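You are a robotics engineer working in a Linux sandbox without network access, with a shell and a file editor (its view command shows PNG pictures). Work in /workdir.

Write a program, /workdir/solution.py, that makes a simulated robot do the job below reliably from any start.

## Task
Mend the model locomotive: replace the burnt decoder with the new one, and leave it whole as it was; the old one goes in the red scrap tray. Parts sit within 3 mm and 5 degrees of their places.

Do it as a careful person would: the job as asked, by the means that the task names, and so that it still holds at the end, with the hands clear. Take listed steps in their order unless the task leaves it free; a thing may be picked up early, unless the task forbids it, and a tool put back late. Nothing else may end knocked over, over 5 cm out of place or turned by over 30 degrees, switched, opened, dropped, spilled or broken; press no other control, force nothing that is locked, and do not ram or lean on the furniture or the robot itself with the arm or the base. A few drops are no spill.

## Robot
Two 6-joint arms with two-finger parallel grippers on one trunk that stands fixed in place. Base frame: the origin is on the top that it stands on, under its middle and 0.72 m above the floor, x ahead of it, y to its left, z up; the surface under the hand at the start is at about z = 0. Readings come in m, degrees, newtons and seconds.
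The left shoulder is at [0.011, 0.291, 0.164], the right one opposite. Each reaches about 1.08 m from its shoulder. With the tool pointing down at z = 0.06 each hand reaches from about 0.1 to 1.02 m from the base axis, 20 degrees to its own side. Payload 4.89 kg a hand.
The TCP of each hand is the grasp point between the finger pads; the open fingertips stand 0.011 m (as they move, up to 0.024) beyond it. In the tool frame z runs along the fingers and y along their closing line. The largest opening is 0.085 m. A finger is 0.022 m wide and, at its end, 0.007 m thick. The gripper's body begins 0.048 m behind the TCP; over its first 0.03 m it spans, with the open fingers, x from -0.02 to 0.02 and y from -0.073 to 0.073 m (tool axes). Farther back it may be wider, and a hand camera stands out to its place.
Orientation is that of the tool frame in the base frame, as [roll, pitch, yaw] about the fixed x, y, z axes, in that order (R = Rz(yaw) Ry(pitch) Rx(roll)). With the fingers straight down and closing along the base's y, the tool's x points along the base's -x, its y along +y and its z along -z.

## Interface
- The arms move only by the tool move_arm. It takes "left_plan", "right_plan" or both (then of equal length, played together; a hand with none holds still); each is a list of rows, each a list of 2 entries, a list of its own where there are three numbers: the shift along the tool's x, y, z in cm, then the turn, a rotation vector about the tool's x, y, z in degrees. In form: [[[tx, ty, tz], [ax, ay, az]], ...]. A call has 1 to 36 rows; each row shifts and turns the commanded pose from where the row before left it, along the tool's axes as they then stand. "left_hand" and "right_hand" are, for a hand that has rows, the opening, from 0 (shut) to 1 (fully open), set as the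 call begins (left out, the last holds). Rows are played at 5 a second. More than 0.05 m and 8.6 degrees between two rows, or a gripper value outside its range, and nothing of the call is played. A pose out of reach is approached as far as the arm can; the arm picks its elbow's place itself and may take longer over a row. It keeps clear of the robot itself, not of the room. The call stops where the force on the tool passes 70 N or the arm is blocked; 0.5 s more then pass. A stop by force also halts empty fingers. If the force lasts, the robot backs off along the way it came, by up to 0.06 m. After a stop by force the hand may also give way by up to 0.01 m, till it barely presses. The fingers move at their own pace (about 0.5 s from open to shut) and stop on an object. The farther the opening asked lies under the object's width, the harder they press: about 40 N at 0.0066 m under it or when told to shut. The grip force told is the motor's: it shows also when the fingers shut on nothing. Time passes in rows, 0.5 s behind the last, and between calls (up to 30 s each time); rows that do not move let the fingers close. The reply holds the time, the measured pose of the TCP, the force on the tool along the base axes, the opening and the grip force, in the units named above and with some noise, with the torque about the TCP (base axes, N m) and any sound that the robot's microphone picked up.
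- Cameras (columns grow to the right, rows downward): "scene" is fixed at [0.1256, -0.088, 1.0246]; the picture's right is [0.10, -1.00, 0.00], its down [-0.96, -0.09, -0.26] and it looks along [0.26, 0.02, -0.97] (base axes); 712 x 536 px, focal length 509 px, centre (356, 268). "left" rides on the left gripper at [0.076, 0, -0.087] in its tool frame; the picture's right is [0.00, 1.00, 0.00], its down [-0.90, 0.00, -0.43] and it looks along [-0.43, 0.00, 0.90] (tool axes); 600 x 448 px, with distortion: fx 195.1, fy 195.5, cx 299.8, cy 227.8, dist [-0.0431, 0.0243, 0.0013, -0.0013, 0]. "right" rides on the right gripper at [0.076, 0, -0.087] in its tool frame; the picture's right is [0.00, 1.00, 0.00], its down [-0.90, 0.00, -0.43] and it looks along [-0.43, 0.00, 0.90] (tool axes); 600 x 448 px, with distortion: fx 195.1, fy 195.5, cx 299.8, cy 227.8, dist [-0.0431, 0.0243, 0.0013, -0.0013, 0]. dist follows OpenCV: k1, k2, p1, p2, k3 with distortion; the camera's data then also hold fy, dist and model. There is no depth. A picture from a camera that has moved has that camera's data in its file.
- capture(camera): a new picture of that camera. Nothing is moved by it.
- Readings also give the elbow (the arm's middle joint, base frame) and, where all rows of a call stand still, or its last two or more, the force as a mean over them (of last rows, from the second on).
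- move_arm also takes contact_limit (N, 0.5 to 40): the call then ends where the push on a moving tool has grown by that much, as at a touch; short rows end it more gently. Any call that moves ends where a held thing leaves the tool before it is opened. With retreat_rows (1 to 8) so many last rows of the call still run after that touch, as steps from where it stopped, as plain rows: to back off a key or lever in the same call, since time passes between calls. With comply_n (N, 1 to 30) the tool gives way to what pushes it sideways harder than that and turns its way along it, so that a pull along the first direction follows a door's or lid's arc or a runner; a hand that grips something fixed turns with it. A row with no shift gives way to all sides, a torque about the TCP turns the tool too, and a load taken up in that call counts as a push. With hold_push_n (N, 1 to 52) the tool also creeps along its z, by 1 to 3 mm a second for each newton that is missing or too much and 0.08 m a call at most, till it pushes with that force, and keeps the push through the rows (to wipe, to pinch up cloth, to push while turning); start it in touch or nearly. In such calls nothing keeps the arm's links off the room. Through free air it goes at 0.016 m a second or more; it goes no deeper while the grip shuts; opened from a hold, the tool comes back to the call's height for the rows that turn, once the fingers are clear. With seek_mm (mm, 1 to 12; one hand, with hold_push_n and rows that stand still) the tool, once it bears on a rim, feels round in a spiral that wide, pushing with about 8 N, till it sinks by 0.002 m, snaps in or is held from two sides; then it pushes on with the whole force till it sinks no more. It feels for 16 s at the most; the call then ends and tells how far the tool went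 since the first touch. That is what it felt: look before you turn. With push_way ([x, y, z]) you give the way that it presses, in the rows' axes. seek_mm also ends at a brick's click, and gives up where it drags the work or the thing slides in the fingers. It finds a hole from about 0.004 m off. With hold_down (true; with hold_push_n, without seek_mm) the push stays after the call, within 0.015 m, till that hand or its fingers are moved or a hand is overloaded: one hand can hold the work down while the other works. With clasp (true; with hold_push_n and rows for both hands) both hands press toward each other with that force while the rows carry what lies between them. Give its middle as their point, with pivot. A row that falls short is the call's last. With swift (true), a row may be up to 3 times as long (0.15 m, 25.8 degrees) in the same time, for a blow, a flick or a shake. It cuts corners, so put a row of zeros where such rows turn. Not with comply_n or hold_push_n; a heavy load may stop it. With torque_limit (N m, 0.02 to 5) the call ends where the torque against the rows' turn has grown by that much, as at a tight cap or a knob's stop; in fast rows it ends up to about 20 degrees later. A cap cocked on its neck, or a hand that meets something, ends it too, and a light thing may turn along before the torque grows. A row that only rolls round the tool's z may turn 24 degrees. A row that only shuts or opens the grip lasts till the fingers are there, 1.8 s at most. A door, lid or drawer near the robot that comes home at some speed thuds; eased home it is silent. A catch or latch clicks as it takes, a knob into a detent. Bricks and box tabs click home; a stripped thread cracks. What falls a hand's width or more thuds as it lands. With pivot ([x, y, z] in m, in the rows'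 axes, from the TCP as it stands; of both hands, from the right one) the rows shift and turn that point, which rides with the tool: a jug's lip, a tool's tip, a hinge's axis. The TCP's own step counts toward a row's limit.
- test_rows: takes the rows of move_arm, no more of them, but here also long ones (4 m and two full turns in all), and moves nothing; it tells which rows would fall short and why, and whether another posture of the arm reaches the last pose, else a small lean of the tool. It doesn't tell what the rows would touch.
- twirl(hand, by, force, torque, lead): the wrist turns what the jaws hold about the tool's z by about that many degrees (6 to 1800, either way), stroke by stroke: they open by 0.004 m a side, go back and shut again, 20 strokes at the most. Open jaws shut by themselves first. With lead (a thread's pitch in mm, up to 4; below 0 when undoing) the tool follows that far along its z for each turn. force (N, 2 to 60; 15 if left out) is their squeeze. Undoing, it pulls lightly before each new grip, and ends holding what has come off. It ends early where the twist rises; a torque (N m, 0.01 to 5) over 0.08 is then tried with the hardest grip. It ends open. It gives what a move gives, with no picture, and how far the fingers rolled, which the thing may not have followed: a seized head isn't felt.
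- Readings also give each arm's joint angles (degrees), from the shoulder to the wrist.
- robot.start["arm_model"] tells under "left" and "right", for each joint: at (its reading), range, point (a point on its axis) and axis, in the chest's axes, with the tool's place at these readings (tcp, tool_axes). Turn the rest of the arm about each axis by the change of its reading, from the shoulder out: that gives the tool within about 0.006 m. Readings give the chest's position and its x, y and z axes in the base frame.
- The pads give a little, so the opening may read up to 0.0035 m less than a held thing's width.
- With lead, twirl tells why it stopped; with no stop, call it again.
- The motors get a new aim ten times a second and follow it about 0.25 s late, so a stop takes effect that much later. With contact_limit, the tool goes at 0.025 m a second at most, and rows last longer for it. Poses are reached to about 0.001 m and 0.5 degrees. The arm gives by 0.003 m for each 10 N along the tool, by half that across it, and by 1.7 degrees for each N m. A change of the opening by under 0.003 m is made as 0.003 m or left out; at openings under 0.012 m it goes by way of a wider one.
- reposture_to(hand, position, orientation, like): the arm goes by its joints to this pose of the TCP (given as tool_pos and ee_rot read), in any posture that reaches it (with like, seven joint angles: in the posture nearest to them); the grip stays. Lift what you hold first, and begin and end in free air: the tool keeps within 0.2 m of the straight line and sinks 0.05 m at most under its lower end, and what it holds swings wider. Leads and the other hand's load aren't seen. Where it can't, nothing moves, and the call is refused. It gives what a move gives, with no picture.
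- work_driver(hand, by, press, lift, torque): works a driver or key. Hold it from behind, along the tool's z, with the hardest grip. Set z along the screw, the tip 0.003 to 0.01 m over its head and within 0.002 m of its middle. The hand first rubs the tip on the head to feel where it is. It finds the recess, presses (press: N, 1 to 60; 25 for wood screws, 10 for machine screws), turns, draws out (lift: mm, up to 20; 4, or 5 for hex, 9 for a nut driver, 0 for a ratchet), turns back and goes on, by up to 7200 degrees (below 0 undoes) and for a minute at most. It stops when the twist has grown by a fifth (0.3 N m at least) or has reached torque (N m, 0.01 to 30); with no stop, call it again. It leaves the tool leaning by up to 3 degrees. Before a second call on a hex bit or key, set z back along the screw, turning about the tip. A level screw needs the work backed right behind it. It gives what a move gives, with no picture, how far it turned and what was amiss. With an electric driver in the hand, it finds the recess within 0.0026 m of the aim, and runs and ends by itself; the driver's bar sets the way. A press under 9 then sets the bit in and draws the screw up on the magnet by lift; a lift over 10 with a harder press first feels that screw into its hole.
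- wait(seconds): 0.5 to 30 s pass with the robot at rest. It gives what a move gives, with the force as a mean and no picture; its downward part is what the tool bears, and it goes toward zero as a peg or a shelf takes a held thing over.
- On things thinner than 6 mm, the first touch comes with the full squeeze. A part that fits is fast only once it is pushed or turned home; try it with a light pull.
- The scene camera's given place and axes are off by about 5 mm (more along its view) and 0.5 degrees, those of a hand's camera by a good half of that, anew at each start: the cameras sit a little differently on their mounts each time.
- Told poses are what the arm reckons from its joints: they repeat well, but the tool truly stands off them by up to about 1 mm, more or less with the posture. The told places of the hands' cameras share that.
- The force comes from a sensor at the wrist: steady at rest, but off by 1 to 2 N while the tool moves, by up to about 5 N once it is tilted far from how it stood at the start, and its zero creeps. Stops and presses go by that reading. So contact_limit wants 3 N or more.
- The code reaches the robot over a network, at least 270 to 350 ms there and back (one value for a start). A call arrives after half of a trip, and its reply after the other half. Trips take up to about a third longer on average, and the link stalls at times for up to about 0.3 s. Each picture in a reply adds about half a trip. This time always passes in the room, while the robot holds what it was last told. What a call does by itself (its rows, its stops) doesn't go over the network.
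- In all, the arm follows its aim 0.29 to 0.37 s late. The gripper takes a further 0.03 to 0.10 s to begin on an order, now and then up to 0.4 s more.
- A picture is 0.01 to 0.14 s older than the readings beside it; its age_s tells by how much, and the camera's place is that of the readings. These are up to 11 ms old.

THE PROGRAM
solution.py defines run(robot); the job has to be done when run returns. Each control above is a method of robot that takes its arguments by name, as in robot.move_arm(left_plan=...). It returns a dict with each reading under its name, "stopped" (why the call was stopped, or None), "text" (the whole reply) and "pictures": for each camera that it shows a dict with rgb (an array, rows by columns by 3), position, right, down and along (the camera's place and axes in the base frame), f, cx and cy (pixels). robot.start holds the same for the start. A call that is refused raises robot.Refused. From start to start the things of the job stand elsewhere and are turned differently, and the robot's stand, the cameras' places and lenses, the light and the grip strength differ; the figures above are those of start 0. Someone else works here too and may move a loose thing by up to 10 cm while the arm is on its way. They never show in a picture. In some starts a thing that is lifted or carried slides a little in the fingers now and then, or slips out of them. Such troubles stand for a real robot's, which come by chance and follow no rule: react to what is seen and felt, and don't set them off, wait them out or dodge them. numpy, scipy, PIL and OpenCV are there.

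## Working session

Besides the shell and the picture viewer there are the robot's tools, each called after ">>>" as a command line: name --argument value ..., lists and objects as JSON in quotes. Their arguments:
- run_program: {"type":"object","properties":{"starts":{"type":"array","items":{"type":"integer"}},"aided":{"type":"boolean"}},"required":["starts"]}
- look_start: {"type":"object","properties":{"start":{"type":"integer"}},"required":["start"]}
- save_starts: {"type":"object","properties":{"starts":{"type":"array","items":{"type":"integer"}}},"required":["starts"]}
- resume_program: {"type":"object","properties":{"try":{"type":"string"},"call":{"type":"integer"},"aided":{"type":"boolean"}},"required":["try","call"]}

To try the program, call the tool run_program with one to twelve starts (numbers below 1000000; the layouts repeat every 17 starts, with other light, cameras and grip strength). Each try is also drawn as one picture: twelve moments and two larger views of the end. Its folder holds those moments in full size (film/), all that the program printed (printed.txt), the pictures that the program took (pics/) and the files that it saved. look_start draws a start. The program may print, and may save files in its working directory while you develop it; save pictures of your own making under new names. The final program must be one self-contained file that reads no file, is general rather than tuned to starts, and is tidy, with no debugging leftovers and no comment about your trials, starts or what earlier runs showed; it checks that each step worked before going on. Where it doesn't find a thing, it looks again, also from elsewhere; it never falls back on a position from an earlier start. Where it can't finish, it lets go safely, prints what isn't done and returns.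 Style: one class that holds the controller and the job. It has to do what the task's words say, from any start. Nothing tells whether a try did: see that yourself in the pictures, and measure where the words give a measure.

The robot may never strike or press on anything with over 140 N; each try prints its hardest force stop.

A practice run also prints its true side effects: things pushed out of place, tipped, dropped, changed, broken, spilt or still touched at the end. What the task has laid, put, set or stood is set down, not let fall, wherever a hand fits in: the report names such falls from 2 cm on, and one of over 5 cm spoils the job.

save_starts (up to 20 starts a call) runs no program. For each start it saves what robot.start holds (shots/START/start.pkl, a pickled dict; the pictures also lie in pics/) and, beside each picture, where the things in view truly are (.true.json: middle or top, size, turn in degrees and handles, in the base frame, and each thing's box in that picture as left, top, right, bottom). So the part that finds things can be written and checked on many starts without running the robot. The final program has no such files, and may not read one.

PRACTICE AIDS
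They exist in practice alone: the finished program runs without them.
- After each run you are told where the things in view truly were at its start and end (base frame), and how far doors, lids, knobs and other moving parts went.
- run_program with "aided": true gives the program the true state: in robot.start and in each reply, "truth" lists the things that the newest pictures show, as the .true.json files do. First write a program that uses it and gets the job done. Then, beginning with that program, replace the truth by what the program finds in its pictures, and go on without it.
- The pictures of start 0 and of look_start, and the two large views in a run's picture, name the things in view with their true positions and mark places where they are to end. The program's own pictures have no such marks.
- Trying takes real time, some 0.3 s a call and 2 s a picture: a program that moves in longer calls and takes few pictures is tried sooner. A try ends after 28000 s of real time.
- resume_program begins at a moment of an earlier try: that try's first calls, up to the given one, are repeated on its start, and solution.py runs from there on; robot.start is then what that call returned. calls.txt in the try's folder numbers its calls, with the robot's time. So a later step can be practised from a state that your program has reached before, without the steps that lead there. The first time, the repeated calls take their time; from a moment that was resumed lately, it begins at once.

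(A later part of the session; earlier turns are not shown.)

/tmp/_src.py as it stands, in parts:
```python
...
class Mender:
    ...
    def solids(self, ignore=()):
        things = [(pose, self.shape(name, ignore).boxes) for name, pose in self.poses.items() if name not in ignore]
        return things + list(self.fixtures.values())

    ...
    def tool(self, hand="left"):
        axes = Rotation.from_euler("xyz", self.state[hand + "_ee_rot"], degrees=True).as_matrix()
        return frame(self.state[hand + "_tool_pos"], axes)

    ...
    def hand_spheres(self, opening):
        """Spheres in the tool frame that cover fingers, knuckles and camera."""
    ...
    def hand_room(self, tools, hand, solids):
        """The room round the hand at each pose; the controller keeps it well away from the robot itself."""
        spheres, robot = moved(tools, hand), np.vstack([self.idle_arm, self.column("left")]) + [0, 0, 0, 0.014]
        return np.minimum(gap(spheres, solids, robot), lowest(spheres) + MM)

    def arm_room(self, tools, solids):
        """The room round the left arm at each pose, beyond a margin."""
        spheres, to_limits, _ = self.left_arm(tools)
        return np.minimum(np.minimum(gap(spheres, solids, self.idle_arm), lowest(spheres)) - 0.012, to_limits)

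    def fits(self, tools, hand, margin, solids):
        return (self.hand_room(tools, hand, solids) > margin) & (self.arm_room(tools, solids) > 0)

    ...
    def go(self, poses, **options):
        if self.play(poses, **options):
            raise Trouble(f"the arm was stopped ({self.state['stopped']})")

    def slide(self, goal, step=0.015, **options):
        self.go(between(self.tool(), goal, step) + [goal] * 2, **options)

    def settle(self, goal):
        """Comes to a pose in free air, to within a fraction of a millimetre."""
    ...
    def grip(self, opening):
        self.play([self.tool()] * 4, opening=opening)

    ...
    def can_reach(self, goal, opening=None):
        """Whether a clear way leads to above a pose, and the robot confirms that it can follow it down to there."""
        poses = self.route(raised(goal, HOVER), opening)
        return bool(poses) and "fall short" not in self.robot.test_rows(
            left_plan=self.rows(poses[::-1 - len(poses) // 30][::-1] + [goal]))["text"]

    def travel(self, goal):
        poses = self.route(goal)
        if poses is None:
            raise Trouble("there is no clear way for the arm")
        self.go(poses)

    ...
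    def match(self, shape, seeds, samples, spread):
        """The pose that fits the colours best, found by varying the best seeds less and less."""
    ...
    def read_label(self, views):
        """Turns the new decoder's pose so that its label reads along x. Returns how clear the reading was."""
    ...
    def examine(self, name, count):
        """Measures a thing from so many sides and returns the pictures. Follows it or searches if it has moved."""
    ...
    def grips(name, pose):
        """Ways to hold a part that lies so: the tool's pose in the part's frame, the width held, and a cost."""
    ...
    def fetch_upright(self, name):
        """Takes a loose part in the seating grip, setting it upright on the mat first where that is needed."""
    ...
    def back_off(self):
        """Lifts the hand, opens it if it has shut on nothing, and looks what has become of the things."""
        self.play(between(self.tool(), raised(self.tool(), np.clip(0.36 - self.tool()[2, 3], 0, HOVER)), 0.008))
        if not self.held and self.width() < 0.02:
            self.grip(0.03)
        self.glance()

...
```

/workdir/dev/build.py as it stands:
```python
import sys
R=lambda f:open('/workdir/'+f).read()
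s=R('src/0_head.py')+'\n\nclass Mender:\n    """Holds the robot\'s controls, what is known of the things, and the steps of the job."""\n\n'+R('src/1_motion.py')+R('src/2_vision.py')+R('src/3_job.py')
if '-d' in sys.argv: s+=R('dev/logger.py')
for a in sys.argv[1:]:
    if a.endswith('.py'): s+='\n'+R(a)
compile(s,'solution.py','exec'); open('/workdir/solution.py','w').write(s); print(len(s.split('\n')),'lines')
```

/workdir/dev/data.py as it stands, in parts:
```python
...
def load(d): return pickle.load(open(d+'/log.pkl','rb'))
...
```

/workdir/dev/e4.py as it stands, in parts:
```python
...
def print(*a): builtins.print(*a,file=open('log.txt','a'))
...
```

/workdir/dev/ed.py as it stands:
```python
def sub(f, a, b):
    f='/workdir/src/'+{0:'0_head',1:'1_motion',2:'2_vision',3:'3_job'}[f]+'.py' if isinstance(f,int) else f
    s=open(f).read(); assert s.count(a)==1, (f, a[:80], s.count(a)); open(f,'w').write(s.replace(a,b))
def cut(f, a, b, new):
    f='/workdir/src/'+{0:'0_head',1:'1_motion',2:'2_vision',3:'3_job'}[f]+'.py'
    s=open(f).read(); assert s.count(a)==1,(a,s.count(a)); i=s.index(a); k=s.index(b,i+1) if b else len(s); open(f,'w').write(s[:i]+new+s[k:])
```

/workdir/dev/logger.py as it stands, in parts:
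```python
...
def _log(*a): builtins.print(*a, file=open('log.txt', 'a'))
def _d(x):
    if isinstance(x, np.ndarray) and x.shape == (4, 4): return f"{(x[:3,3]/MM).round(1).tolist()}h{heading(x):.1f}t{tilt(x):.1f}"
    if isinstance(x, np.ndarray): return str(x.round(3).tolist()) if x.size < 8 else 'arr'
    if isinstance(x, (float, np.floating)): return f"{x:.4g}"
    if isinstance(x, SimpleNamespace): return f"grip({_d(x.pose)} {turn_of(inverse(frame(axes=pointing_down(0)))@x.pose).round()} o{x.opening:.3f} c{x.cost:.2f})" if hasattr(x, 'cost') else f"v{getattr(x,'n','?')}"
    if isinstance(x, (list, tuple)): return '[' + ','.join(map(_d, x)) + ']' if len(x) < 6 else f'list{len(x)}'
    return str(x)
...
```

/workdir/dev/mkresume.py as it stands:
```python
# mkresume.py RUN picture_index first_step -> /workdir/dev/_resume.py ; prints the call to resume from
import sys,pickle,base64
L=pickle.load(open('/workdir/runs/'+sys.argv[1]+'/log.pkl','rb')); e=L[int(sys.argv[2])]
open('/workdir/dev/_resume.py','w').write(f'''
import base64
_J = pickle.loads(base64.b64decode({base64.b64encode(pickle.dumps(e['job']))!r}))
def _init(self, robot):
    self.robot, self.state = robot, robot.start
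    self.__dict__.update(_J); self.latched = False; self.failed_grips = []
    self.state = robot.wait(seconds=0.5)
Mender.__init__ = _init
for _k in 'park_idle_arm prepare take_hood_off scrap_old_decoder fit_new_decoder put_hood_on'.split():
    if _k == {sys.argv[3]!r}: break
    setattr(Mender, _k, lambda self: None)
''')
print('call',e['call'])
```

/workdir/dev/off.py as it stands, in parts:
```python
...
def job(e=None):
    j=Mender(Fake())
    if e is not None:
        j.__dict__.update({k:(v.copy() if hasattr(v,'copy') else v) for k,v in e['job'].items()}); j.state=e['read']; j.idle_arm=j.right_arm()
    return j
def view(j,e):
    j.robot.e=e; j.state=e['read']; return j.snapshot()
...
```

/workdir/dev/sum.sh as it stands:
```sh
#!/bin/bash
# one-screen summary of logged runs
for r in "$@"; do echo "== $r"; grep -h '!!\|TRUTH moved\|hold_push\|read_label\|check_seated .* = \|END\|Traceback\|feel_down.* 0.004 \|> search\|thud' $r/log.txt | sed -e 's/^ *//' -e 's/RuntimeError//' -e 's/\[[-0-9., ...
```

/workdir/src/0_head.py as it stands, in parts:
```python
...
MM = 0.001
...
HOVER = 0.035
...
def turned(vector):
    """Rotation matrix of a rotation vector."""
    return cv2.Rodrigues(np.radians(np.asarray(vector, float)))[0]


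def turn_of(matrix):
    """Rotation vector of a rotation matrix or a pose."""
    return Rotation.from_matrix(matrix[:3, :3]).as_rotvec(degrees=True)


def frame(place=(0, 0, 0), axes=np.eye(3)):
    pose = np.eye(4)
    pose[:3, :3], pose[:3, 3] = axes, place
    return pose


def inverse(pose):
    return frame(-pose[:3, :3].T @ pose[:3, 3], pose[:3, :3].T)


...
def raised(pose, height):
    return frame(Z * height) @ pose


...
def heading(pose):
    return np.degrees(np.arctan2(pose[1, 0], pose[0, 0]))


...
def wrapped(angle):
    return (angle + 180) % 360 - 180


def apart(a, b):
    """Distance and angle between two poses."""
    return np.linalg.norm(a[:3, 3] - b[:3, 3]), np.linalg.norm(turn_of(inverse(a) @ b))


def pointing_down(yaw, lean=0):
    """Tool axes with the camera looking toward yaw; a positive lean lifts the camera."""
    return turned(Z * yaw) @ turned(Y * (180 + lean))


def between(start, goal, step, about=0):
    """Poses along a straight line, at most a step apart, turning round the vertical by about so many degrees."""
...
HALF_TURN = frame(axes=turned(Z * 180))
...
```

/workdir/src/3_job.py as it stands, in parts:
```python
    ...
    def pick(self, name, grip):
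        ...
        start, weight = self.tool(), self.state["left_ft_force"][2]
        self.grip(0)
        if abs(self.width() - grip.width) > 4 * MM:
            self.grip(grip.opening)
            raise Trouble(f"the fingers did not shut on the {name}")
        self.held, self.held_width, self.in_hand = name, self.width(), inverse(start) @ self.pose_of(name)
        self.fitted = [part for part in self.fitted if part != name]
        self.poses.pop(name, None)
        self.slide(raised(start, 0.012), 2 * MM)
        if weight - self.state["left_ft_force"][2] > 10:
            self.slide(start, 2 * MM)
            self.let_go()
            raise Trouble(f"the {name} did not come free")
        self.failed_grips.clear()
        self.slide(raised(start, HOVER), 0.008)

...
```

```bash
cd /workdir && cat > dev/labels.py <<'E'
exec(open('/workdir/dev/off.py').read())
import re as _re
for r in sys.argv[1:]:
    L=load(r)
    for l in open(r+'/log.txt'):
        m=_re.match(r' *read_label \[(.*?)\] = ([\d.]+)',l)
        if not m or float(m[2])==0: continue
        ks=[int(x[1:]) for x in m[1].split(',')]; j=job(L[ks[-1]+1]); vs=[view(j,L[k]) for k in ks]
        t=L[ks[-1]]['truth']['new decoder']; P=j.poses['new decoder']; out=[]
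        if abs(wrapped(heading(P)-t['yaw']))>90: P=P@HALF_TURN
        for v in vs:
            j.poses['new decoder']=P; c=j.read_label([v]); out.append(round(float(c*(1 if j.poses['new decoder'] is P else -1)),2))
        print(r[5:],ks,m[2],'tilt',t['tilt'],out)
E
python3 dev/labels.py runs/018_* runs/019_*
cat > dev/flip.py <<'E'
_read = Mender.read_label
def _flipped(self, views):
    r = _read(self, views)
    if not hasattr(self, 'flipped'):
        self.flipped = 1; self.poses['new decoder'] = self.poses['new decoder'] @ HALF_TURN
    return r
Mender.read_label = _flipped
E
python3 dev/build.py -d dev/flip.py
```

```text
018_start17 [20, 21, 22] 1.231 tilt 23 [0.39, 0.37, 0.47]
018_start17 [27, 28, 29] 1.154 tilt 0 [0.37, 0.5, 0.28]
018_start18 [27, 28, 29] 0.598 tilt 43 [0.0, 0.26, 0.34]
018_start18 [34, 35, 36] 1.339 tilt 0 [0.52, 0.48, 0.34]
018_start19 [20, 21, 22] 0.6093 tilt 0 [0.27, 0.08, 0.26]
018_start19 [27, 28, 29] 0.7586 tilt 0 [0.13, 0.32, 0.31]
018_start20 [20, 21, 22] 0.5913 tilt 34 [0.32, 0.27, 0.0]
018_start20 [27, 28, 29] 1.081 tilt 0 [0.35, 0.43, 0.31]
018_start21 [20, 21, 22] 0.8765 tilt 23 [0.22, 0.28, 0.37]
018_start22 [44, 45, 46] 0.9657 tilt 0 [0.33, 0.26, 0.38]
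018_start23 [20, 21, 22] 0.9605 tilt 0 [0.32, 0.29, 0.34]
018_start24 [20, 21, 22] 1.044 tilt 0 [0.38, 0.32, 0.34]
019_start25 [20, 21, 22] 0.3699 tilt 34 [0.37, 0.0, 0.0]
019_start26 [20, 21, 22] 0.9445 tilt 0 [0.4, 0.23, 0.32]
019_start27 [20, 21, 22] 1.049 tilt 0 [0.37, 0.34, 0.34]
019_start27 [27, 28, 29] 1.146 tilt 0 [0.34, 0.45, 0.36]
019_start28 [20, 21, 22] 0.3019 tilt 43 [0.0, 0.0, 0.3]
019_start28 [27, 28, 29] 1.015 tilt 0 [0.27, 0.36, 0.39]
019_start29 [20, 21, 22] 0.9807 tilt 0 [0.37, 0.35, 0.26]
019_start30 [20, 21, 22] 0.2248 tilt 43 [0.0, 0.0, 0.22]
019_start30 [27, 28, 29] 1.369 tilt 0 [0.5, 0.42, 0.45]
019_start31 [20, 21, 22] 0.2854 tilt 34 [0.29, 0.0, 0.0]
019_start32 [20, 21, 22] 1.226 tilt 0 [0.51, 0.32, 0.39]
019_start33 [26, 27, 28] 1.084 tilt 0 [0.37, 0.36, 0.35]
1344 lines
```

>>> run_program --starts '[23,24]' --aided true

```text
start 23: the program ran to its end; ended at 331 s after 160 calls; force stops 0; side effects: none; picture: runs/020_start23/film.png
truly, at the start (base frame, m): locomotive chassis middle [0.188, -0.037, 0.056], turned -69.0 degrees; new decoder middle [0.259, -0.283, 0.015], turned -69.0 degrees; engine hood middle [0.197, -0.059, 0.077], turned -69.0 degrees; loco scrap top [0.384, -0.2, 0.004], turned -74.0 degrees; locomotive leaflet middle [0.561, -0.082, 0.133], turned -89.0 degrees; red scrap tray middle [0.384, -0.2, 0.013], turned -74.0 degrees
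truly, at the end (base frame, m): locomotive chassis middle [0.188, -0.037, 0.056], turned -68.0 degrees; engine hood middle [0.197, -0.059, 0.077], turned -68.0 degrees; burnt decoder middle [0.383, -0.201, 0.013], turned -75.0 degrees; loco scrap top [0.384, -0.2, 0.004], turned -74.0 degrees; locomotive leaflet middle [0.561, -0.082, 0.133], turned -89.0 degrees; red scrap tray middle [0.384, -0.2, 0.013], turned -74.0 degrees; decoder holder middle [0.259, -0.283, 0.006], turned -69.0 degrees
The new decoder is in, the hood is back on and the old decoder lies in the scrap tray.

start 24: the program ran to its end; ended at 322 s after 157 calls; force stops 0; side effects: none; picture: runs/020_start24/film.png
truly, at the start (base frame, m): locomotive chassis middle [0.24, 0.024, 0.056], turned -121.0 degrees; new decoder middle [0.23, -0.254, 0.015], turned -72.0 degrees; engine hood middle [0.228, 0.004, 0.077], turned -121.0 degrees; loco scrap top [0.385, -0.342, 0.004], turned -99.0 degrees; locomotive leaflet middle [0.555, -0.104, 0.133], turned -91.0 degrees; red scrap tray middle [0.385, -0.342, 0.013], turned -99.0 degrees; decoder holder middle [0.23, -0.254, 0.006], turned -72.0 degrees
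truly, at the end (base frame, m): locomotive chassis middle [0.24, 0.025, 0.056], turned -121.0 degrees; engine hood middle [0.228, 0.004, 0.077], turned -121.0 degrees; burnt decoder middle [0.386, -0.346, 0.013], turned -127.0 degrees; loco scrap top [0.385, -0.342, 0.004], turned -99.0 degrees; locomotive leaflet middle [0.555, -0.104, 0.133], turned -91.0 degrees; decoder holder middle [0.23, -0.254, 0.006], turned -72.0 degrees
The new decoder is in, the hood is back on and the old decoder lies in the scrap tray.
```

```bash
cd /workdir && W=220 dev/sum.sh runs/020_*
```

```text
== runs/020_start23
32.4 #13 > search new decoder
read_label [v20,v21,v22] = 0.9923  (0.2s)
read_label [v27,v28,v29] = 1.259  (0.2s)
feel_down  = 0.001204  (0.0s)
#115 235.4 {'hold_push_n': 26} ['heard: snap'] [0.2052, -0.0819, 0.0837] [-3.1, 6.3, 25.5] 0.0182
check_seated new decoder = None [0.188, -0.037, 0.056] TRUE [0.205, -0.081, 0.064] -69.0 0 (1.5s)
feel_down  = 0.004459  (0.0s)
#149 305.1 {'hold_push_n': 26, 'seek_mm': 3} ['the left tool went since the first touch: [-0.0006, 0.0, -0.0048]', 'heard: snap', 'stopped in row 8 (left hand): it sank and bears again, or is held from two sides; the com
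check_seated hood = None [0.188, -0.037, 0.056] TRUE [0.197, -0.059, 0.077] -68.0 0 (1.5s)
END 330.5 calls 160 pics 49 cpu 27
== runs/020_start24
31.5 #13 > search new decoder
read_label [v20,v21,v22] = 1.17  (0.1s)
read_label [v27,v28,v29] = 1.574  (0.2s)
feel_down  = 0.00496  (0.0s)
#113 221.5 {'hold_push_n': 26, 'seek_mm': 3} ['the left tool went since the first touch: [-0.0012, -0.0008, -0.0059]', 'heard: snap', 'stopped in row 8 (left hand): it sank and bears again, or is held from two sides; the
check_seated new decoder = None [0.24, 0.024, 0.056] TRUE [0.216, -0.016, 0.064] -121.0 0 (1.4s)
feel_down  = 0.00434  (0.0s)
#146 295.0 {'hold_push_n': 26, 'seek_mm': 3} ['the left tool went since the first touch: [-0.0015, -0.0008, -0.0032]', 'heard: snap', 'stopped in row 8 (left hand): it sank and bears again, or is held from two sides; the
check_seated hood = None [0.24, 0.025, 0.056] TRUE [0.228, 0.004, 0.077] -121.0 0 (1.5s)
END 321.4 calls 157 pics 49 cpu 27
```

```bash
cd /workdir && cat > dev/flip.py <<'E'
_read, _press = Mender.read_label, Mender.press_home
def _flipped(self, views):
    r = _read(self, views)
    if not hasattr(self, 'pressed'):
        self.poses['new decoder'] = self.poses['new decoder'] @ HALF_TURN
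    return r
def _pressing(self, *a):
    self.pressed = 1; return _press(self, *a)
Mender.read_label, Mender.press_home = _flipped, _pressing
E
python3 - <<'E'
exec(open('/workdir/dev/ed.py').read())
sub(3,"self.slide(raised(start, 0.012), 2 * MM)","self.slide(raised(start, 9 * MM), 2 * MM)")
E
python3 dev/build.py -d dev/flip.py
```

```text
1346 lines
```

>>> run_program --starts '[23,26]' --aided true

```text
start 23: the program ran to its end; ended at 341 s after 160 calls; force stops 0; side effects: none; picture: runs/021_start23/film.png
truly, at the start (base frame, m): locomotive chassis middle [0.188, -0.037, 0.056], turned -69.0 degrees; new decoder middle [0.259, -0.283, 0.015], turned -69.0 degrees; engine hood middle [0.197, -0.059, 0.077], turned -69.0 degrees; loco scrap top [0.384, -0.2, 0.004], turned -74.0 degrees; locomotive leaflet middle [0.561, -0.082, 0.133], turned -89.0 degrees; red scrap tray middle [0.384, -0.2, 0.013], turned -74.0 degrees
truly, at the end (base frame, m): locomotive chassis middle [0.188, -0.037, 0.056], turned -68.0 degrees; engine hood middle [0.197, -0.059, 0.077], turned -68.0 degrees; burnt decoder middle [0.384, -0.17, 0.013], turned -76.0 degrees; loco scrap top [0.384, -0.2, 0.004], turned -74.0 degrees; locomotive leaflet middle [0.561, -0.082, 0.133], turned -89.0 degrees; red scrap tray middle [0.384, -0.2, 0.013], turned -74.0 degrees; decoder holder middle [0.259, -0.283, 0.006], turned -69.0 degrees
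The new decoder is in, the hood is back on and the old decoder lies in the scrap tray.

start 26: the program ran to its end; ended at 288 s after 134 calls; force stops 0; side effects: none; picture: runs/021_start26/film.png
truly, at the start (base frame, m): locomotive chassis middle [0.251, 0.08, 0.056], turned -30.0 degrees; new decoder middle [0.294, -0.197, 0.009], turned -144.0 degrees; engine hood middle [0.272, 0.068, 0.077], turned -30.0 degrees; loco scrap top [0.457, -0.283, 0.004], turned -94.0 degrees; locomotive leaflet middle [0.563, 0.064, 0.133], turned -104.0 degrees; red scrap tray middle [0.457, -0.283, 0.013], turned -94.0 degrees; decoder holder middle [0.311, -0.282, 0.006], turned -107.0 degrees
truly, at the end (base frame, m): locomotive chassis middle [0.251, 0.08, 0.056], turned -30.0 degrees; engine hood middle [0.271, 0.068, 0.077], turned -30.0 degrees; burnt decoder middle [0.461, -0.28, 0.013], turned -124.0 degrees; loco scrap top [0.457, -0.283, 0.004], turned -94.0 degrees; locomotive leaflet middle [0.563, 0.064, 0.133], turned -104.0 degrees; decoder holder middle [0.311, -0.282, 0.006], turned -107.0 degrees
The new decoder is in, the hood is back on and the old decoder lies in the scrap tray.
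```

```bash
cd /workdir && W=260 dev/sum.sh runs/021_*
```

```text
== runs/021_start23
31.6 #13 > search new decoder
read_label [v20,v21,v22] = 0.8324  (0.2s)
read_label [v27,v28,v29] = 1.188  (0.2s)
feel_down  = 0.005164  (0.0s)
#115 246.1 {'hold_push_n': 26, 'seek_mm': 3} ['the left tool went since the first touch: [-0.0002, 0.0005, -0.0012]', 'heard: snap', 'stopped in row 8 (left hand): it sank and bears again, or is held from two sides; the commanded pose is now the measured one']
check_seated new decoder = None [0.188, -0.037, 0.056] TRUE [0.205, -0.081, 0.064] 112.0 0 (1.7s)
feel_down  = 0.0006639  (0.0s)
#149 316.0 {'hold_push_n': 26} ['heard: snap'] [0.1971, -0.0601, 0.0804] [-3.0, 5.9, 24.1] 0.0399
check_seated hood = None [0.188, -0.037, 0.056] TRUE [0.197, -0.059, 0.077] -68.0 0 (1.6s)
TRUTH moved burnt decoder [0.383, -0.2, 0.013] -76.0 -> [0.384, -0.17, 0.013] -76.0 0
END 341.3 calls 160 pics 49 cpu 30
== runs/021_start26
32.8 #13 > search new decoder
TRUTH moved burnt decoder [0.459, -0.282, 0.014] -124.0 -> [0.461, -0.28, 0.013] -124.0 0
TRUTH moved new decoder [0.294, -0.197, 0.009] -144.0 -> [0.342, -0.149, 0.009] -145.0 0
read_label [v20,v21,v22] = 1.184  (0.2s)
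feel_down  = 6.234e-05  (0.0s)
#89 188.7 {'hold_push_n': 26} ['heard: snap'] [0.2909, 0.0566, 0.0828] [-6.2, 6.2, 28.5] 0.018
check_seated new decoder = None [0.251, 0.08, 0.056] TRUE [0.291, 0.057, 0.064] 149.0 0 (1.8s)
feel_down  = 0.0004582  (0.0s)
#123 259.7 {'hold_push_n': 26} ['heard: snap'] [0.2711, 0.0682, 0.0799] [-5.3, 4.3, 26.5] 0.0401
check_seated hood = None [0.251, 0.08, 0.056] TRUE [0.271, 0.068, 0.077] -30.0 0 (1.4s)
END 287.4 calls 134 pics 42 cpu 24
```

```bash
cd /workdir && python3 dev/mkresume.py 018_start22 22 fit_new_decoder && cat > dev/verbose.py <<'E'
_play = Mender.play
def _vplay(self, poses, hand="left", opening=None, **o):
    r = _play(self, poses, hand, opening, **o)
    _log('        play', len(poses), o, 'miss', ((self.tool()[:3,3]-poses[-1][:3,3])/MM).round(1), turn_of(self.tool()@inverse(poses[-1])).round(1), self.state['left_ft_force'], self.state['left_moment'], self.state['left_joint angles'])
    return r
Mender.play = _vplay
Mender.put_hood_on = lambda self: None
def _stop(self): self.fetch_upright('new decoder')
Mender.fit_new_decoder = _stop
E
python3 dev/build.py -d dev/_resume.py dev/verbose.py
```

```text
call 69
1358 lines
```

>>> resume_program --try "018_start22" --call 71 --aided true

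```text
start 22: the program ran to its end; ended at 321 s after 75 calls; force stops 0; side effects: none; picture: runs/022_start22/film.png
truly, at the start (base frame, m): locomotive chassis middle [0.169, 0.039, 0.056], turned -98.0 degrees; new decoder middle [0.114, -0.274, 0.009], turned 64.0 degrees; engine hood middle [0.165, 0.015, 0.077], turned -98.0 degrees; loco scrap top [0.186, -0.288, 0.004], turned -91.0 degrees; locomotive leaflet middle [0.364, -0.127, 0.133], turned -87.0 degrees
truly, at the end (base frame, m): locomotive chassis middle [0.169, 0.039, 0.056], turned -98.0 degrees; new decoder middle [0.24, 0.22, 0.009], turned -40.0 degrees; engine hood middle [0.341, 0.22, 0.025], turned -100.0 degrees; burnt decoder middle [0.186, -0.289, 0.013], turned -91.0 degrees; loco scrap top [0.186, -0.288, 0.004], turned -91.0 degrees; locomotive leaflet middle [0.364, -0.127, 0.133], turned -87.0 degrees; red scrap tray middle [0.186, -0.288, 0.013], turned -91.0 degrees
The new decoder is in, the hood is back on and the old decoder lies in the scrap tray.
```

```bash
cd /workdir && grep -v 'look_at\|recognise' runs/022_start22/log.txt | cut -c1-230 | head -60
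```

```text
156.0 #1 > examine new decoder 3
        play 2 {} miss [-0.3 -0.1  0.1] [0.1 0.1 0. ] [-0.5, 0.0, 0.1] [0.02, -0.04, 0.01] [78.0, 31.7, 0.0, 92.2, 127.3, 93.6, -133.3]
        play 22 {} miss [-0.2 -0.   0.1] [ 0.1 -0.4  0.2] [-0.4, 0.4, 0.4] [-0.06, -0.05, 0.02] [73.5, 34.0, 0.0, 88.9, 129.7, 83.0, -47.1]
        play 25 {} miss [ 0.9 -0.1  0.2] [-0.1 -0.1 -0.2] [-0.8, 0.0, 0.5] [0.02, -0.11, 0.02] [69.6, 36.2, 0.0, 83.1, 117.7, 85.4, 68.3]
read_label [v0,v1,v2] = 0  (0.0s)
best_grip new decoder list159 = grip([-0.0, 21.7, -0.0]h-90.0t90.0 [ 69. -69.  69.] o0.042 c7.55)  (5.2s)
171.4 #8 > pick new decoder grip([-0.0, 21.7, -0.0]h-90.0t90.0 [ 69. -69.  69.] o0.042 c7.55)
        play 4 {} miss [0.  0.1 0.1] [0. 0. 0.] [-0.7, -0.4, 0.1] [0.07, -0.08, 0.02] [69.6, 36.2, 0.0, 83.1, 117.7, 85.4, 68.3]
        play 8 {} miss [-0.1 -0.9 -0.1] [-0.1  0.3  0.1] [-0.6, -0.1, 0.1] [0.01, -0.07, 0.01] [72.8, 33.6, 0.0, 90.4, 128.7, 86.0, 48.2]
 confirm new decoder v3 = None [115.3, -275.0, 8.9]h63.7t89.8 TRUE [0.114, -0.274, 0.009] 64.0 90 (0.0s)
        play 10 {'contact_limit': 5} miss [-0.2  0.6  0.2] [ 0.1 -0.   0.1] [-0.4, 0.2, 0.5] [-0.02, -0.05, 0.01] [72.9, 36.3, 0.0, 91.8, 132.6, 86.2, 46.8]
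        play 3 {} miss [0.3 0.1 0.3] [ 0.1 -0.   0.1] [-0.7, -0.1, 0.1] [0.02, -0.08, 0.01] [72.9, 36.4, 0.0, 91.7, 132.5, 86.2, 46.8]
        play 3 {} miss [0.3 0.1 0.3] [ 0.1 -0.   0.1] [-0.6, 0.0, 0.1] [0.0, -0.05, 0.01] [72.9, 36.4, 0.0, 91.7, 132.5, 86.2, 46.8]
 settle  = None [0.27 0.07 0.28] [ 0.13 -0.02  0.06] #14 (0.0s)
        play 4 {} miss [ 0.1 -0.1  0. ] [-0.1 -0.  -0. ] [-1.0, -0.2, 0.2] [0.04, -0.14, 0.01] [72.9, 36.4, 0.0, 91.7, 132.6, 86.2, 46.8]
        play 7 {} miss [ 0.   0.  -0.4] [-0.1 -0.  -0. ] [-0.5, -0.2, -0.9] [0.02, -0.04, 0.0] [72.9, 35.7, 0.0, 91.5, 131.6, 86.2, 46.8]
        play 6 {} miss [-0.2 -0.2  0. ] [-0.1 -0.  -0. ] [-0.7, 0.1, -1.2] [-0.04, -0.09, 0.0] [72.9, 33.6, 0.0, 90.3, 128.4, 86.2, 46.8]
pick new decoder grip([-0.0, 21.7, -0.0]h-90.0t90.0 [ 69. -69.  69.] o0.042 c7.55) = None [ 0.2  -0.2  22.01] TRUE [0.114, -0.274, 0.045] 64.0 90 (0.2s)
198.0 #18 > set_down list159
 check_load v5 = True [ 0.09 -0.2  21.4 ] [-68.5  68.5 -69.6] world [115.3, -275.3, 44.5]h63.6t88.7 TRUE [0.114, -0.274, 0.044] 64.0 90 (0.0s)
        play 34 {} miss [ 0.7 -1.1  1.2] [ 0.3  0.1 -0.2] [0.2, -1.0, 0.0] [0.13, 0.05, -0.08] [-15.1, -8.7, 0.0, 146.1, 97.2, 66.0, -153.9]
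 check_load v6 = True [ 1.33 -0.2  21.09] [-67.9  67.8 -69.9] world [241.4, 219.8, 46.6]h-40.2t42.3 TRUE [0.243, 0.22, 0.045] -36.0 45 (0.0s)
      #24 213.5 {'contact_limit': 4} ["stopped in row 21 (left hand): the force on the tool changed by as much as was asked; the commanded pose now lies on the row's line, as far along as the tool got"] [0.2498, 0.2304, 0.0266] [0
        play 59 {'contact_limit': 4} miss [ 0.7 -0.2 39.6] [-0.2  0.3 -0.2] [0.1, -0.2, 1.3] [0.02, 0.09, -0.03] [-15.0, -2.1, 0.0, 149.0, 107.1, 66.0, -153.7]
 feel_down [249.1, 230.6, 27.0]h50.3t134.9 0.04 = -0.0003883  (0.0s)
 213.5 #24 > let_go 
        play 4 {} miss [0. 0. 0.] [-0.  -0.1  0.1] [0.4, 0.0, 0.3] [0.03, 0.07, -0.03] [-15.0, -2.1, 0.0, 149.0, 107.1, 66.0, -153.7]
        play 7 {} miss [ 0.  -0.1 -0.3] [0. 0. 0.] [0.2, -0.2, -1.0] [-0.05, 0.1, -0.05] [-15.1, -9.1, 0.0, 146.4, 97.6, 66.0, -153.7]
217.9 #26 > examine new decoder 3
        play 7 {} miss [-0.2  0.2  0.5] [-0.3 -0.1  0.1] [0.0, 0.3, -0.4] [-0.03, 0.03, 0.0] [16.6, -23.2, 0.0, 153.3, 124.1, 81.9, -128.7]
        play 14 {} miss [ 0.1  0.3 -0.2] [ 0.1 -0.  -0.1] [-0.8, 0.2, 0.7] [-0.03, -0.08, 0.02] [17.7, -18.6, 0.0, 156.3, 145.6, 84.1, -36.9]
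        play 14 {} miss [-0.2 -0.2 -0.1] [0.1 0.2 0. ] [-0.5, -0.1, 0.6] [0.02, -0.07, -0.01] [19.8, -17.7, 0.0, 155.0, 142.8, 98.2, 54.4]
read_label [v7,v8,v9] = 0.3115  (0.1s)
best_grip new decoder = None  (0.2s)
best_grip new decoder list87 = grip([-0.0, 8.7, 15.1]h90.0t150.0 [ 24. -24.  88.] o0.042 c1.26)  (1.8s)
230.2 #33 > pick new decoder grip([-0.0, 8.7, 15.1]h90.0t150.0 [ 24. -24.  88.] o0.042 c1.26)
        play 4 {} miss [ 0.1 -0.1  0. ] [0. 0. 0.] [-0.7, -0.3, 0.2] [0.04, -0.1, -0.01] [19.8, -17.7, 0.0, 155.0, 142.8, 98.2, 54.3]
        play 25 {} miss [0.1 0.  0.2] [ 0.1 -0.2 -0.1] [-0.5, 0.3, 0.2] [-0.03, -0.05, 0.0] [30.7, -17.8, 0.0, 151.6, 134.8, 101.8, -96.3]
 confirm new decoder v10 = None [240.3, 219.7, 10.4]h-36.8t41.7 TRUE [0.242, 0.22, 0.008] -37.0 43 (0.1s)
        play 10 {'contact_limit': 5} miss [-0.6  0.  -0.6] [ 0.1 -0.2  0. ] [-0.3, 0.3, 0.5] [-0.05, -0.04, 0.01] [30.7, -10.0, 0.0, 154.8, 145.9, 101.8, -96.2]
        play 3 {} miss [-0.5  0.  -0.6] [-0.2  0.3  0.1] [-0.7, -0.1, 0.6] [0.02, -0.08, 0.01] [30.2, -10.2, 0.0, 154.8, 145.6, 101.4, -96.7]
        play 3 {} miss [ 0.8 -0.4  0.4] [ 0.1 -0.2  0. ] [-0.6, -0.5, -0.2] [0.09, -0.09, 0.0] [30.5, -10.0, 0.0, 154.6, 145.7, 101.8, -96.4]
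 settle  = None [ 0.79 -0.38  0.39] [ 0.08 -0.2   0.03] #39 (0.0s)
        play 4 {} miss [0.  0.  0.2] [0. 0. 0.] [-0.4, -0.1, 1.1] [0.01, -0.03, 0.01] [30.5, -10.1, 0.0, 154.6, 145.7, 101.8, -96.4]
        play 7 {} miss [0.  0.2 0.1] [0. 0. 0.] [-0.8, 0.1, -0.2] [-0.01, -0.1, -0.02] [30.5, -12.2, 0.0, 153.9, 142.8, 101.8, -96.4]
        play 6 {} miss [-0.2  0.3 -0.4] [0. 0. 0.] [-0.6, -0.1, 0.1] [0.0, -0.07, -0.02] [30.5, -17.9, 0.0, 151.6, 134.9, 101.8, -96.4]
pick new decoder grip([-0.0, 8.7, 15.1]h90.0t150.0 [ 24. -24.  88.] o0.042 c1.26) = None [-0.31 -0.89 17.81] TRUE [0.242, 0.221, 0.043] -37.0 43 (0.2s)
256.3 #43 > set_down list87
 check_load v12 = True [-0.37 -0.89 17.64] [-24.2  24.4 -87.5] world [240.0, 219.9, 45.2]h-36.8t42.9 TRUE [0.242, 0.221, 0.043] -37.0 43 (0.1s)
        play 7 {} miss [ 0.2 -0.3 -0.2] [-0.1  0.1  0.1] [-0.3, -0.2, -0.6] [-0.01, 0.02, -0.01] [-8.3, -18.9, 0.0, 149.7, 106.7, 69.6, -142.4]
 check_load v13 = True [ 0.1  -0.89 17.52] [-23.6  23.7 -87.6] world [240.5, 220.0, 46.7]h-39.8t1.0 TRUE [0.241, 0.219, 0.044] -40.0 1 (0.1s)
      #48 265.2 {'contact_limit': 4} ["stopped in row 20 (left hand): the force on the tool changed by as much as was asked; the commanded pose now lies on the row's line, as far along as the tool got"] [0.2462, 0.2262, 0.0272] [-
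        play 58 {'contact_limit': 4} miss [-0.1  0.1 40. ] [-0.2 -0.1  0.2] [-0.4, -0.2, 0.0] [0.0, -0.02, 0.02] [-7.7, -12.6, 0.0, 153.3, 117.6, 69.9, -141.7]
 feel_down [246.3, 226.1, 27.2]h50.1t149.8 0.04 = 1.157e-05  (0.0s)
 265.2 #48 > let_go 
        play 4 {} miss [0. 0. 0.] [0. 0. 0.] [-0.5, -0.2, -0.3] [0.02, -0.03, 0.01] [-7.7, -12.6, 0.0, 153.3, 117.6, 69.9, -141.7]
        play 7 {} miss [ 0.5  0.  -0.2] [ 0.4  0.1 -0.4] [0.4, -0.4, -0.9] [0.01, 0.13, -0.04] [-7.2, -19.1, 0.0, 149.7, 107.4, 70.3, -141.5]
269.6 #50 > examine new decoder 3
        play 4 {} miss [-0.1 -0.4 -0.3] [-0.2  0.1  0.1] [-0.1, 0.1, -0.5] [-0.02, 0.02, -0.01] [16.6, -22.8, 0.0, 153.7, 126.8, 80.7, -113.8]
        play 14 {} miss [0.2 0.4 0.2] [ 0.2 -0.1  0.2] [-0.7, -0.1, -0.4] [0.0, -0.09, 0.02] [18.1, -18.3, 0.0, 156.3, 147.4, 86.5, -21.6]
```

```bash
cd /workdir && cat >> dev/verbose.py <<'E'
_best = Mender.best_grip
def _forced(self, name, places=None):
    if places is None: return None
    P = self.poses[name]
    g = min(self.grips(name, P), key=lambda g: apart(P @ g.pose, frame((0.1187, -0.2758, 0.0328), turned(Z * 154.6 + 0) @ turned(Y * 0) @ pointing_down(180, 7.5)))[1] / 10 + apart(P @ g.pose, frame((0.1187, -0.2758, 0.0328)))[0] / MM)
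    g.opening = 0.038
    return g
Mender.best_grip = _forced
def _stop(self):
    self.examine('new decoder', 3)
    for lean, yaw in ((7.5, 154.6), (-7.5, 154.6), (7.5, -25), (-7.5, -25)):
        goal = frame((0.1187, -0.2758, 0.0328), pointing_down(yaw + 180, lean))
        _log('GOAL', _d(goal), self.fits(goal[None], self.hand_spheres(0.038), 0, self.solids(['new decoder'])), self.hand_room(goal[None], self.hand_spheres(0.038), self.solids(['new decoder'])), self.arm_room(goal[None], self.solids()), self.can_reach(goal, 0.038))
        try:
            self.grip(0.038); self.travel(raised(goal, HOVER)); self.go(between(self.tool(), goal, 4 * MM), contact_limit=5); self.settle(goal)
        except Trouble: pass
        _log(self.state['text'][:600]); self.back_off()
Mender.fit_new_decoder = _stop
E
python3 dev/build.py -d dev/_resume.py dev/verbose.py
```

```text
1376 lines
```

>>> resume_program --try "018_start22" --call 71 --aided true

```text
start 22: the program ran to its end; ended at 241 s after 41 calls; force stops 0; side effects: none; picture: runs/023_start22/film.png
truly, at the start (base frame, m): locomotive chassis middle [0.169, 0.039, 0.056], turned -98.0 degrees; new decoder middle [0.114, -0.274, 0.009], turned 64.0 degrees; engine hood middle [0.165, 0.015, 0.077], turned -98.0 degrees; loco scrap top [0.186, -0.288, 0.004], turned -91.0 degrees; locomotive leaflet middle [0.364, -0.127, 0.133], turned -87.0 degrees
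truly, at the end (base frame, m): locomotive chassis middle [0.169, 0.039, 0.056], turned -98.0 degrees; new decoder middle [0.114, -0.274, 0.009], turned 64.0 degrees; engine hood middle [0.341, 0.22, 0.025], turned -100.0 degrees; burnt decoder middle [0.187, -0.289, 0.013], turned -92.0 degrees; loco scrap top [0.187, -0.288, 0.004], turned -91.0 degrees; locomotive leaflet middle [0.364, -0.127, 0.133], turned -87.0 degrees
The new decoder is in, the hood is back on and the old decoder lies in the scrap tray.
```

```bash
cd /workdir && grep  'GOAL\|play\|!!\|settle\|short' runs/023_start22/log.txt | cut -c1-200 | head -50
```

```text
        play 2 {} miss [-0.3 -0.1  0.1] [0.1 0.1 0. ] [-0.5, 0.0, 0.1] [0.02, -0.04, 0.01] [78.0, 31.7, 0.0, 92.2, 127.3, 93.6, -133.3]
        play 21 {} miss [ 0.2 -0.2  0.3] [ 0.2 -0.4  0. ] [-0.3, 0.0, 0.3] [0.0, -0.04, 0.02] [73.5, 34.0, 0.0, 88.6, 129.3, 83.1, -47.2]
        play 8 {} miss [-0.2  0.1 -0.5] [-0.4 -0.   0. ] [-0.5, -0.3, 0.1] [0.02, -0.04, 0.03] [74.4, 34.1, 0.0, 90.3, 134.8, 89.7, -1.5]
GOAL [118.7, -275.8, 32.8]h154.6t172.5 [ True] [0.00066719] [0.01270779] False
        play 4 {} miss [0.  0.  0.1] [0. 0. 0.] [-0.8, 0.2, 0.1] [-0.04, -0.07, 0.04] [74.4, 34.1, 0.0, 90.3, 134.8, 89.7, -1.6]
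        play 19 {} miss [ 0.7 -0.3  0.1] [ 0.4 -0.1 -0.2] [-0.1, -0.6, 0.7] [0.11, -0.03, -0.01] [72.2, 37.5, 0.0, 80.5, 112.5, 84.8, 46.4]
        play 9 {'contact_limit': 5} miss [ 0.2  0.4 11.7] [ 0.1  0.3 -0.2] [-0.6, 0.0, 0.1] [0.02, -0.09, 0.01] [72.1, 38.8, 0.0, 82.1, 115.5, 84.3, 46.2]
        play 5 {} miss [ 0.2  0.3 11.8] [ 0.1  0.3 -0.2] [-0.7, -0.1, 0.0] [0.03, -0.11, 0.01] [72.1, 38.8, 0.0, 82.1, 115.5, 84.3, 46.2]
        play 5 {} miss [ 0.2  0.3 11.8] [ 0.1  0.3 -0.2] [-0.6, 0.0, 0.1] [0.02, -0.09, 0.01] [72.1, 38.8, 0.0, 82.1, 115.5, 84.3, 46.2]
!! settle [118.7, -275.8, 32.8]h154.6t172.5: RuntimeError the arm fell short of its aim
left hand out of reach, approached as far as the arm can: row 1 (row 1: the arm would meet the robot's body; short by 0.004 m and 0.0 degrees)
        play 5 {} miss [-0.3 -0.2 -0.4] [0. 0. 0.] [-0.4, 0.0, -0.6] [0.03, -0.05, -0.02] [72.1, 36.6, 0.0, 80.3, 111.5, 84.3, 46.3]
GOAL [118.7, -275.8, 32.8]h154.6t172.5 [False] [-0.00070578] [0.028] False
        play 4 {} miss [0. 0. 0.] [0. 0. 0.] [-1.0, 0.0, -0.8] [0.03, -0.13, -0.02] [72.1, 36.6, 0.0, 80.3, 111.5, 84.3, 46.3]
        play 15 {} miss [-0.3 -0.1  0.1] [-0.3 -0.3  0.3] [0.2, 0.0, 0.0] [0.0, 0.06, 0.02] [76.3, 34.5, 0.0, 88.8, 128.4, 96.0, 50.9]
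        play 9 {'contact_limit': 5} miss [-0.7  0.   4.5] [0.2 0.  0.3] [-0.4, 0.6, 0.7] [-0.09, -0.02, 0.01] [76.2, 37.1, 0.0, 89.6, 131.2, 95.9, 50.8]
        play 3 {} miss [-0.7  0.   4.6] [0.1 0.  0.3] [-0.7, 0.4, 0.6] [-0.07, -0.06, 0.01] [76.2, 37.1, 0.0, 89.6, 131.2, 95.9, 50.8]
        play 3 {} miss [-0.7  0.   4.6] [0.1 0.  0.3] [-0.3, 0.1, 0.8] [-0.03, 0.0, 0.01] [76.2, 37.1, 0.0, 89.6, 131.2, 95.9, 50.8]
!! settle [118.7, -275.8, 32.8]h154.6t172.5: RuntimeError the arm fell short of its aim
left hand out of reach, approached as far as the arm can: row 1 (row 1: the arm would meet the robot's body; short by 0.005 m and 0.0 degrees)
        play 5 {} miss [ 0.1  0.1 -0.7] [0. 0. 0.] [-0.8, -0.4, -0.6] [0.04, -0.11, 0.0] [76.2, 34.4, 0.0, 88.1, 127.1, 95.9, 50.8]
GOAL [118.7, -275.8, 32.8]h-25.0t172.5 [False] [-0.00059189] [0.028] False
        play 4 {} miss [ 0.  -0.1  0.5] [0. 0. 0.] [-0.8, -0.2, -0.8] [0.01, -0.11, 0.0] [76.2, 34.4, 0.0, 88.1, 127.0, 95.9, 50.9]
        play 38 {} miss [ 0.   0.  -0.6] [-0.4  0.2 -0.4] [-0.4, -0.1, 0.4] [0.0, -0.03, 0.02] [76.1, 34.6, 0.0, 88.7, 128.4, 95.6, -129.4]
        play 9 {'contact_limit': 5} miss [ 0.  -0.1  5.7] [ 0.3 -0.   0.1] [-0.4, 0.1, 0.5] [0.0, -0.02, 0.0] [76.2, 37.0, 0.0, 89.3, 130.7, 96.0, -128.9]
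        play 4 {} miss [0.  0.  5.6] [ 0.3 -0.1  0. ] [0.0, -0.2, 0.9] [0.04, 0.04, 0.0] [76.2, 37.0, 0.0, 89.4, 130.9, 96.0, -129.0]
        play 4 {} miss [0.  0.  5.6] [ 0.3 -0.1  0. ] [-0.4, -0.1, 0.8] [0.02, -0.02, 0.0] [76.2, 37.0, 0.0, 89.4, 130.9, 96.0, -129.0]
!! settle [118.7, -275.8, 32.8]h-25.0t172.5: RuntimeError the arm fell short of its aim
        play 5 {} miss [-0.1 -0.1 -0.8] [0. 0. 0.] [-0.3, 0.5, -0.6] [-0.07, -0.04, -0.02] [76.2, 34.4, 0.0, 88.0, 126.9, 96.0, -129.0]
GOAL [118.7, -275.8, 32.8]h-25.0t172.5 [ True] [0.00073022] [0.01279419] False
        play 4 {} miss [0.  0.  0.1] [0. 0. 0.] [0.1, 0.3, -0.6] [-0.04, 0.02, -0.03] [76.2, 34.4, 0.0, 88.0, 126.9, 96.0, -129.0]
        play 16 {} miss [0.  0.3 0.3] [-0.1 -0.   0. ] [-1.0, 0.0, 0.4] [0.0, -0.15, 0.01] [72.2, 37.1, 0.0, 81.2, 113.3, 84.5, -133.1]
        play 9 {'contact_limit': 5} miss [-0.3  0.1 11.8] [-0.1 -0.   0. ] [-0.5, -0.3, 0.4] [0.05, -0.08, 0.01] [72.2, 38.7, 0.0, 82.4, 116.1, 84.5, -133.1]
        play 5 {} miss [-0.3  0.1 11.9] [-0.1 -0.   0. ] [-0.3, 0.1, 0.7] [0.0, -0.05, 0.01] [72.2, 38.7, 0.0, 82.4, 116.1, 84.5, -133.1]
        play 5 {} miss [-0.3  0.1 11.9] [-0.1 -0.   0. ] [-0.3, 0.3, 0.3] [-0.03, -0.05, 0.01] [72.2, 38.7, 0.0, 82.4, 116.1, 84.5, -133.1]
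!! settle [118.7, -275.8, 32.8]h-25.0t172.5: RuntimeError the arm fell short of its aim
left hand out of reach, approached as far as the arm can: row 1 (row 1: the arm would meet the robot's body; short by 0.004 m and 0.0 degrees)
        play 5 {} miss [-0.1 -0.1 -0.8] [0. 0. 0.] [-0.6, 0.1, -0.6] [0.0, -0.08, -0.01] [72.2, 36.4, 0.0, 80.6, 112.1, 84.5, -133.1]
        play 35 {} miss [ 1.  -0.2  0.9] [ 0.1 -0.1 -0.2] [-0.8, -0.6, -0.8] [0.08, -0.11, -0.02] [47.5, -0.5, 0.0, 88.4, 87.9, 90.1, 47.4]
```

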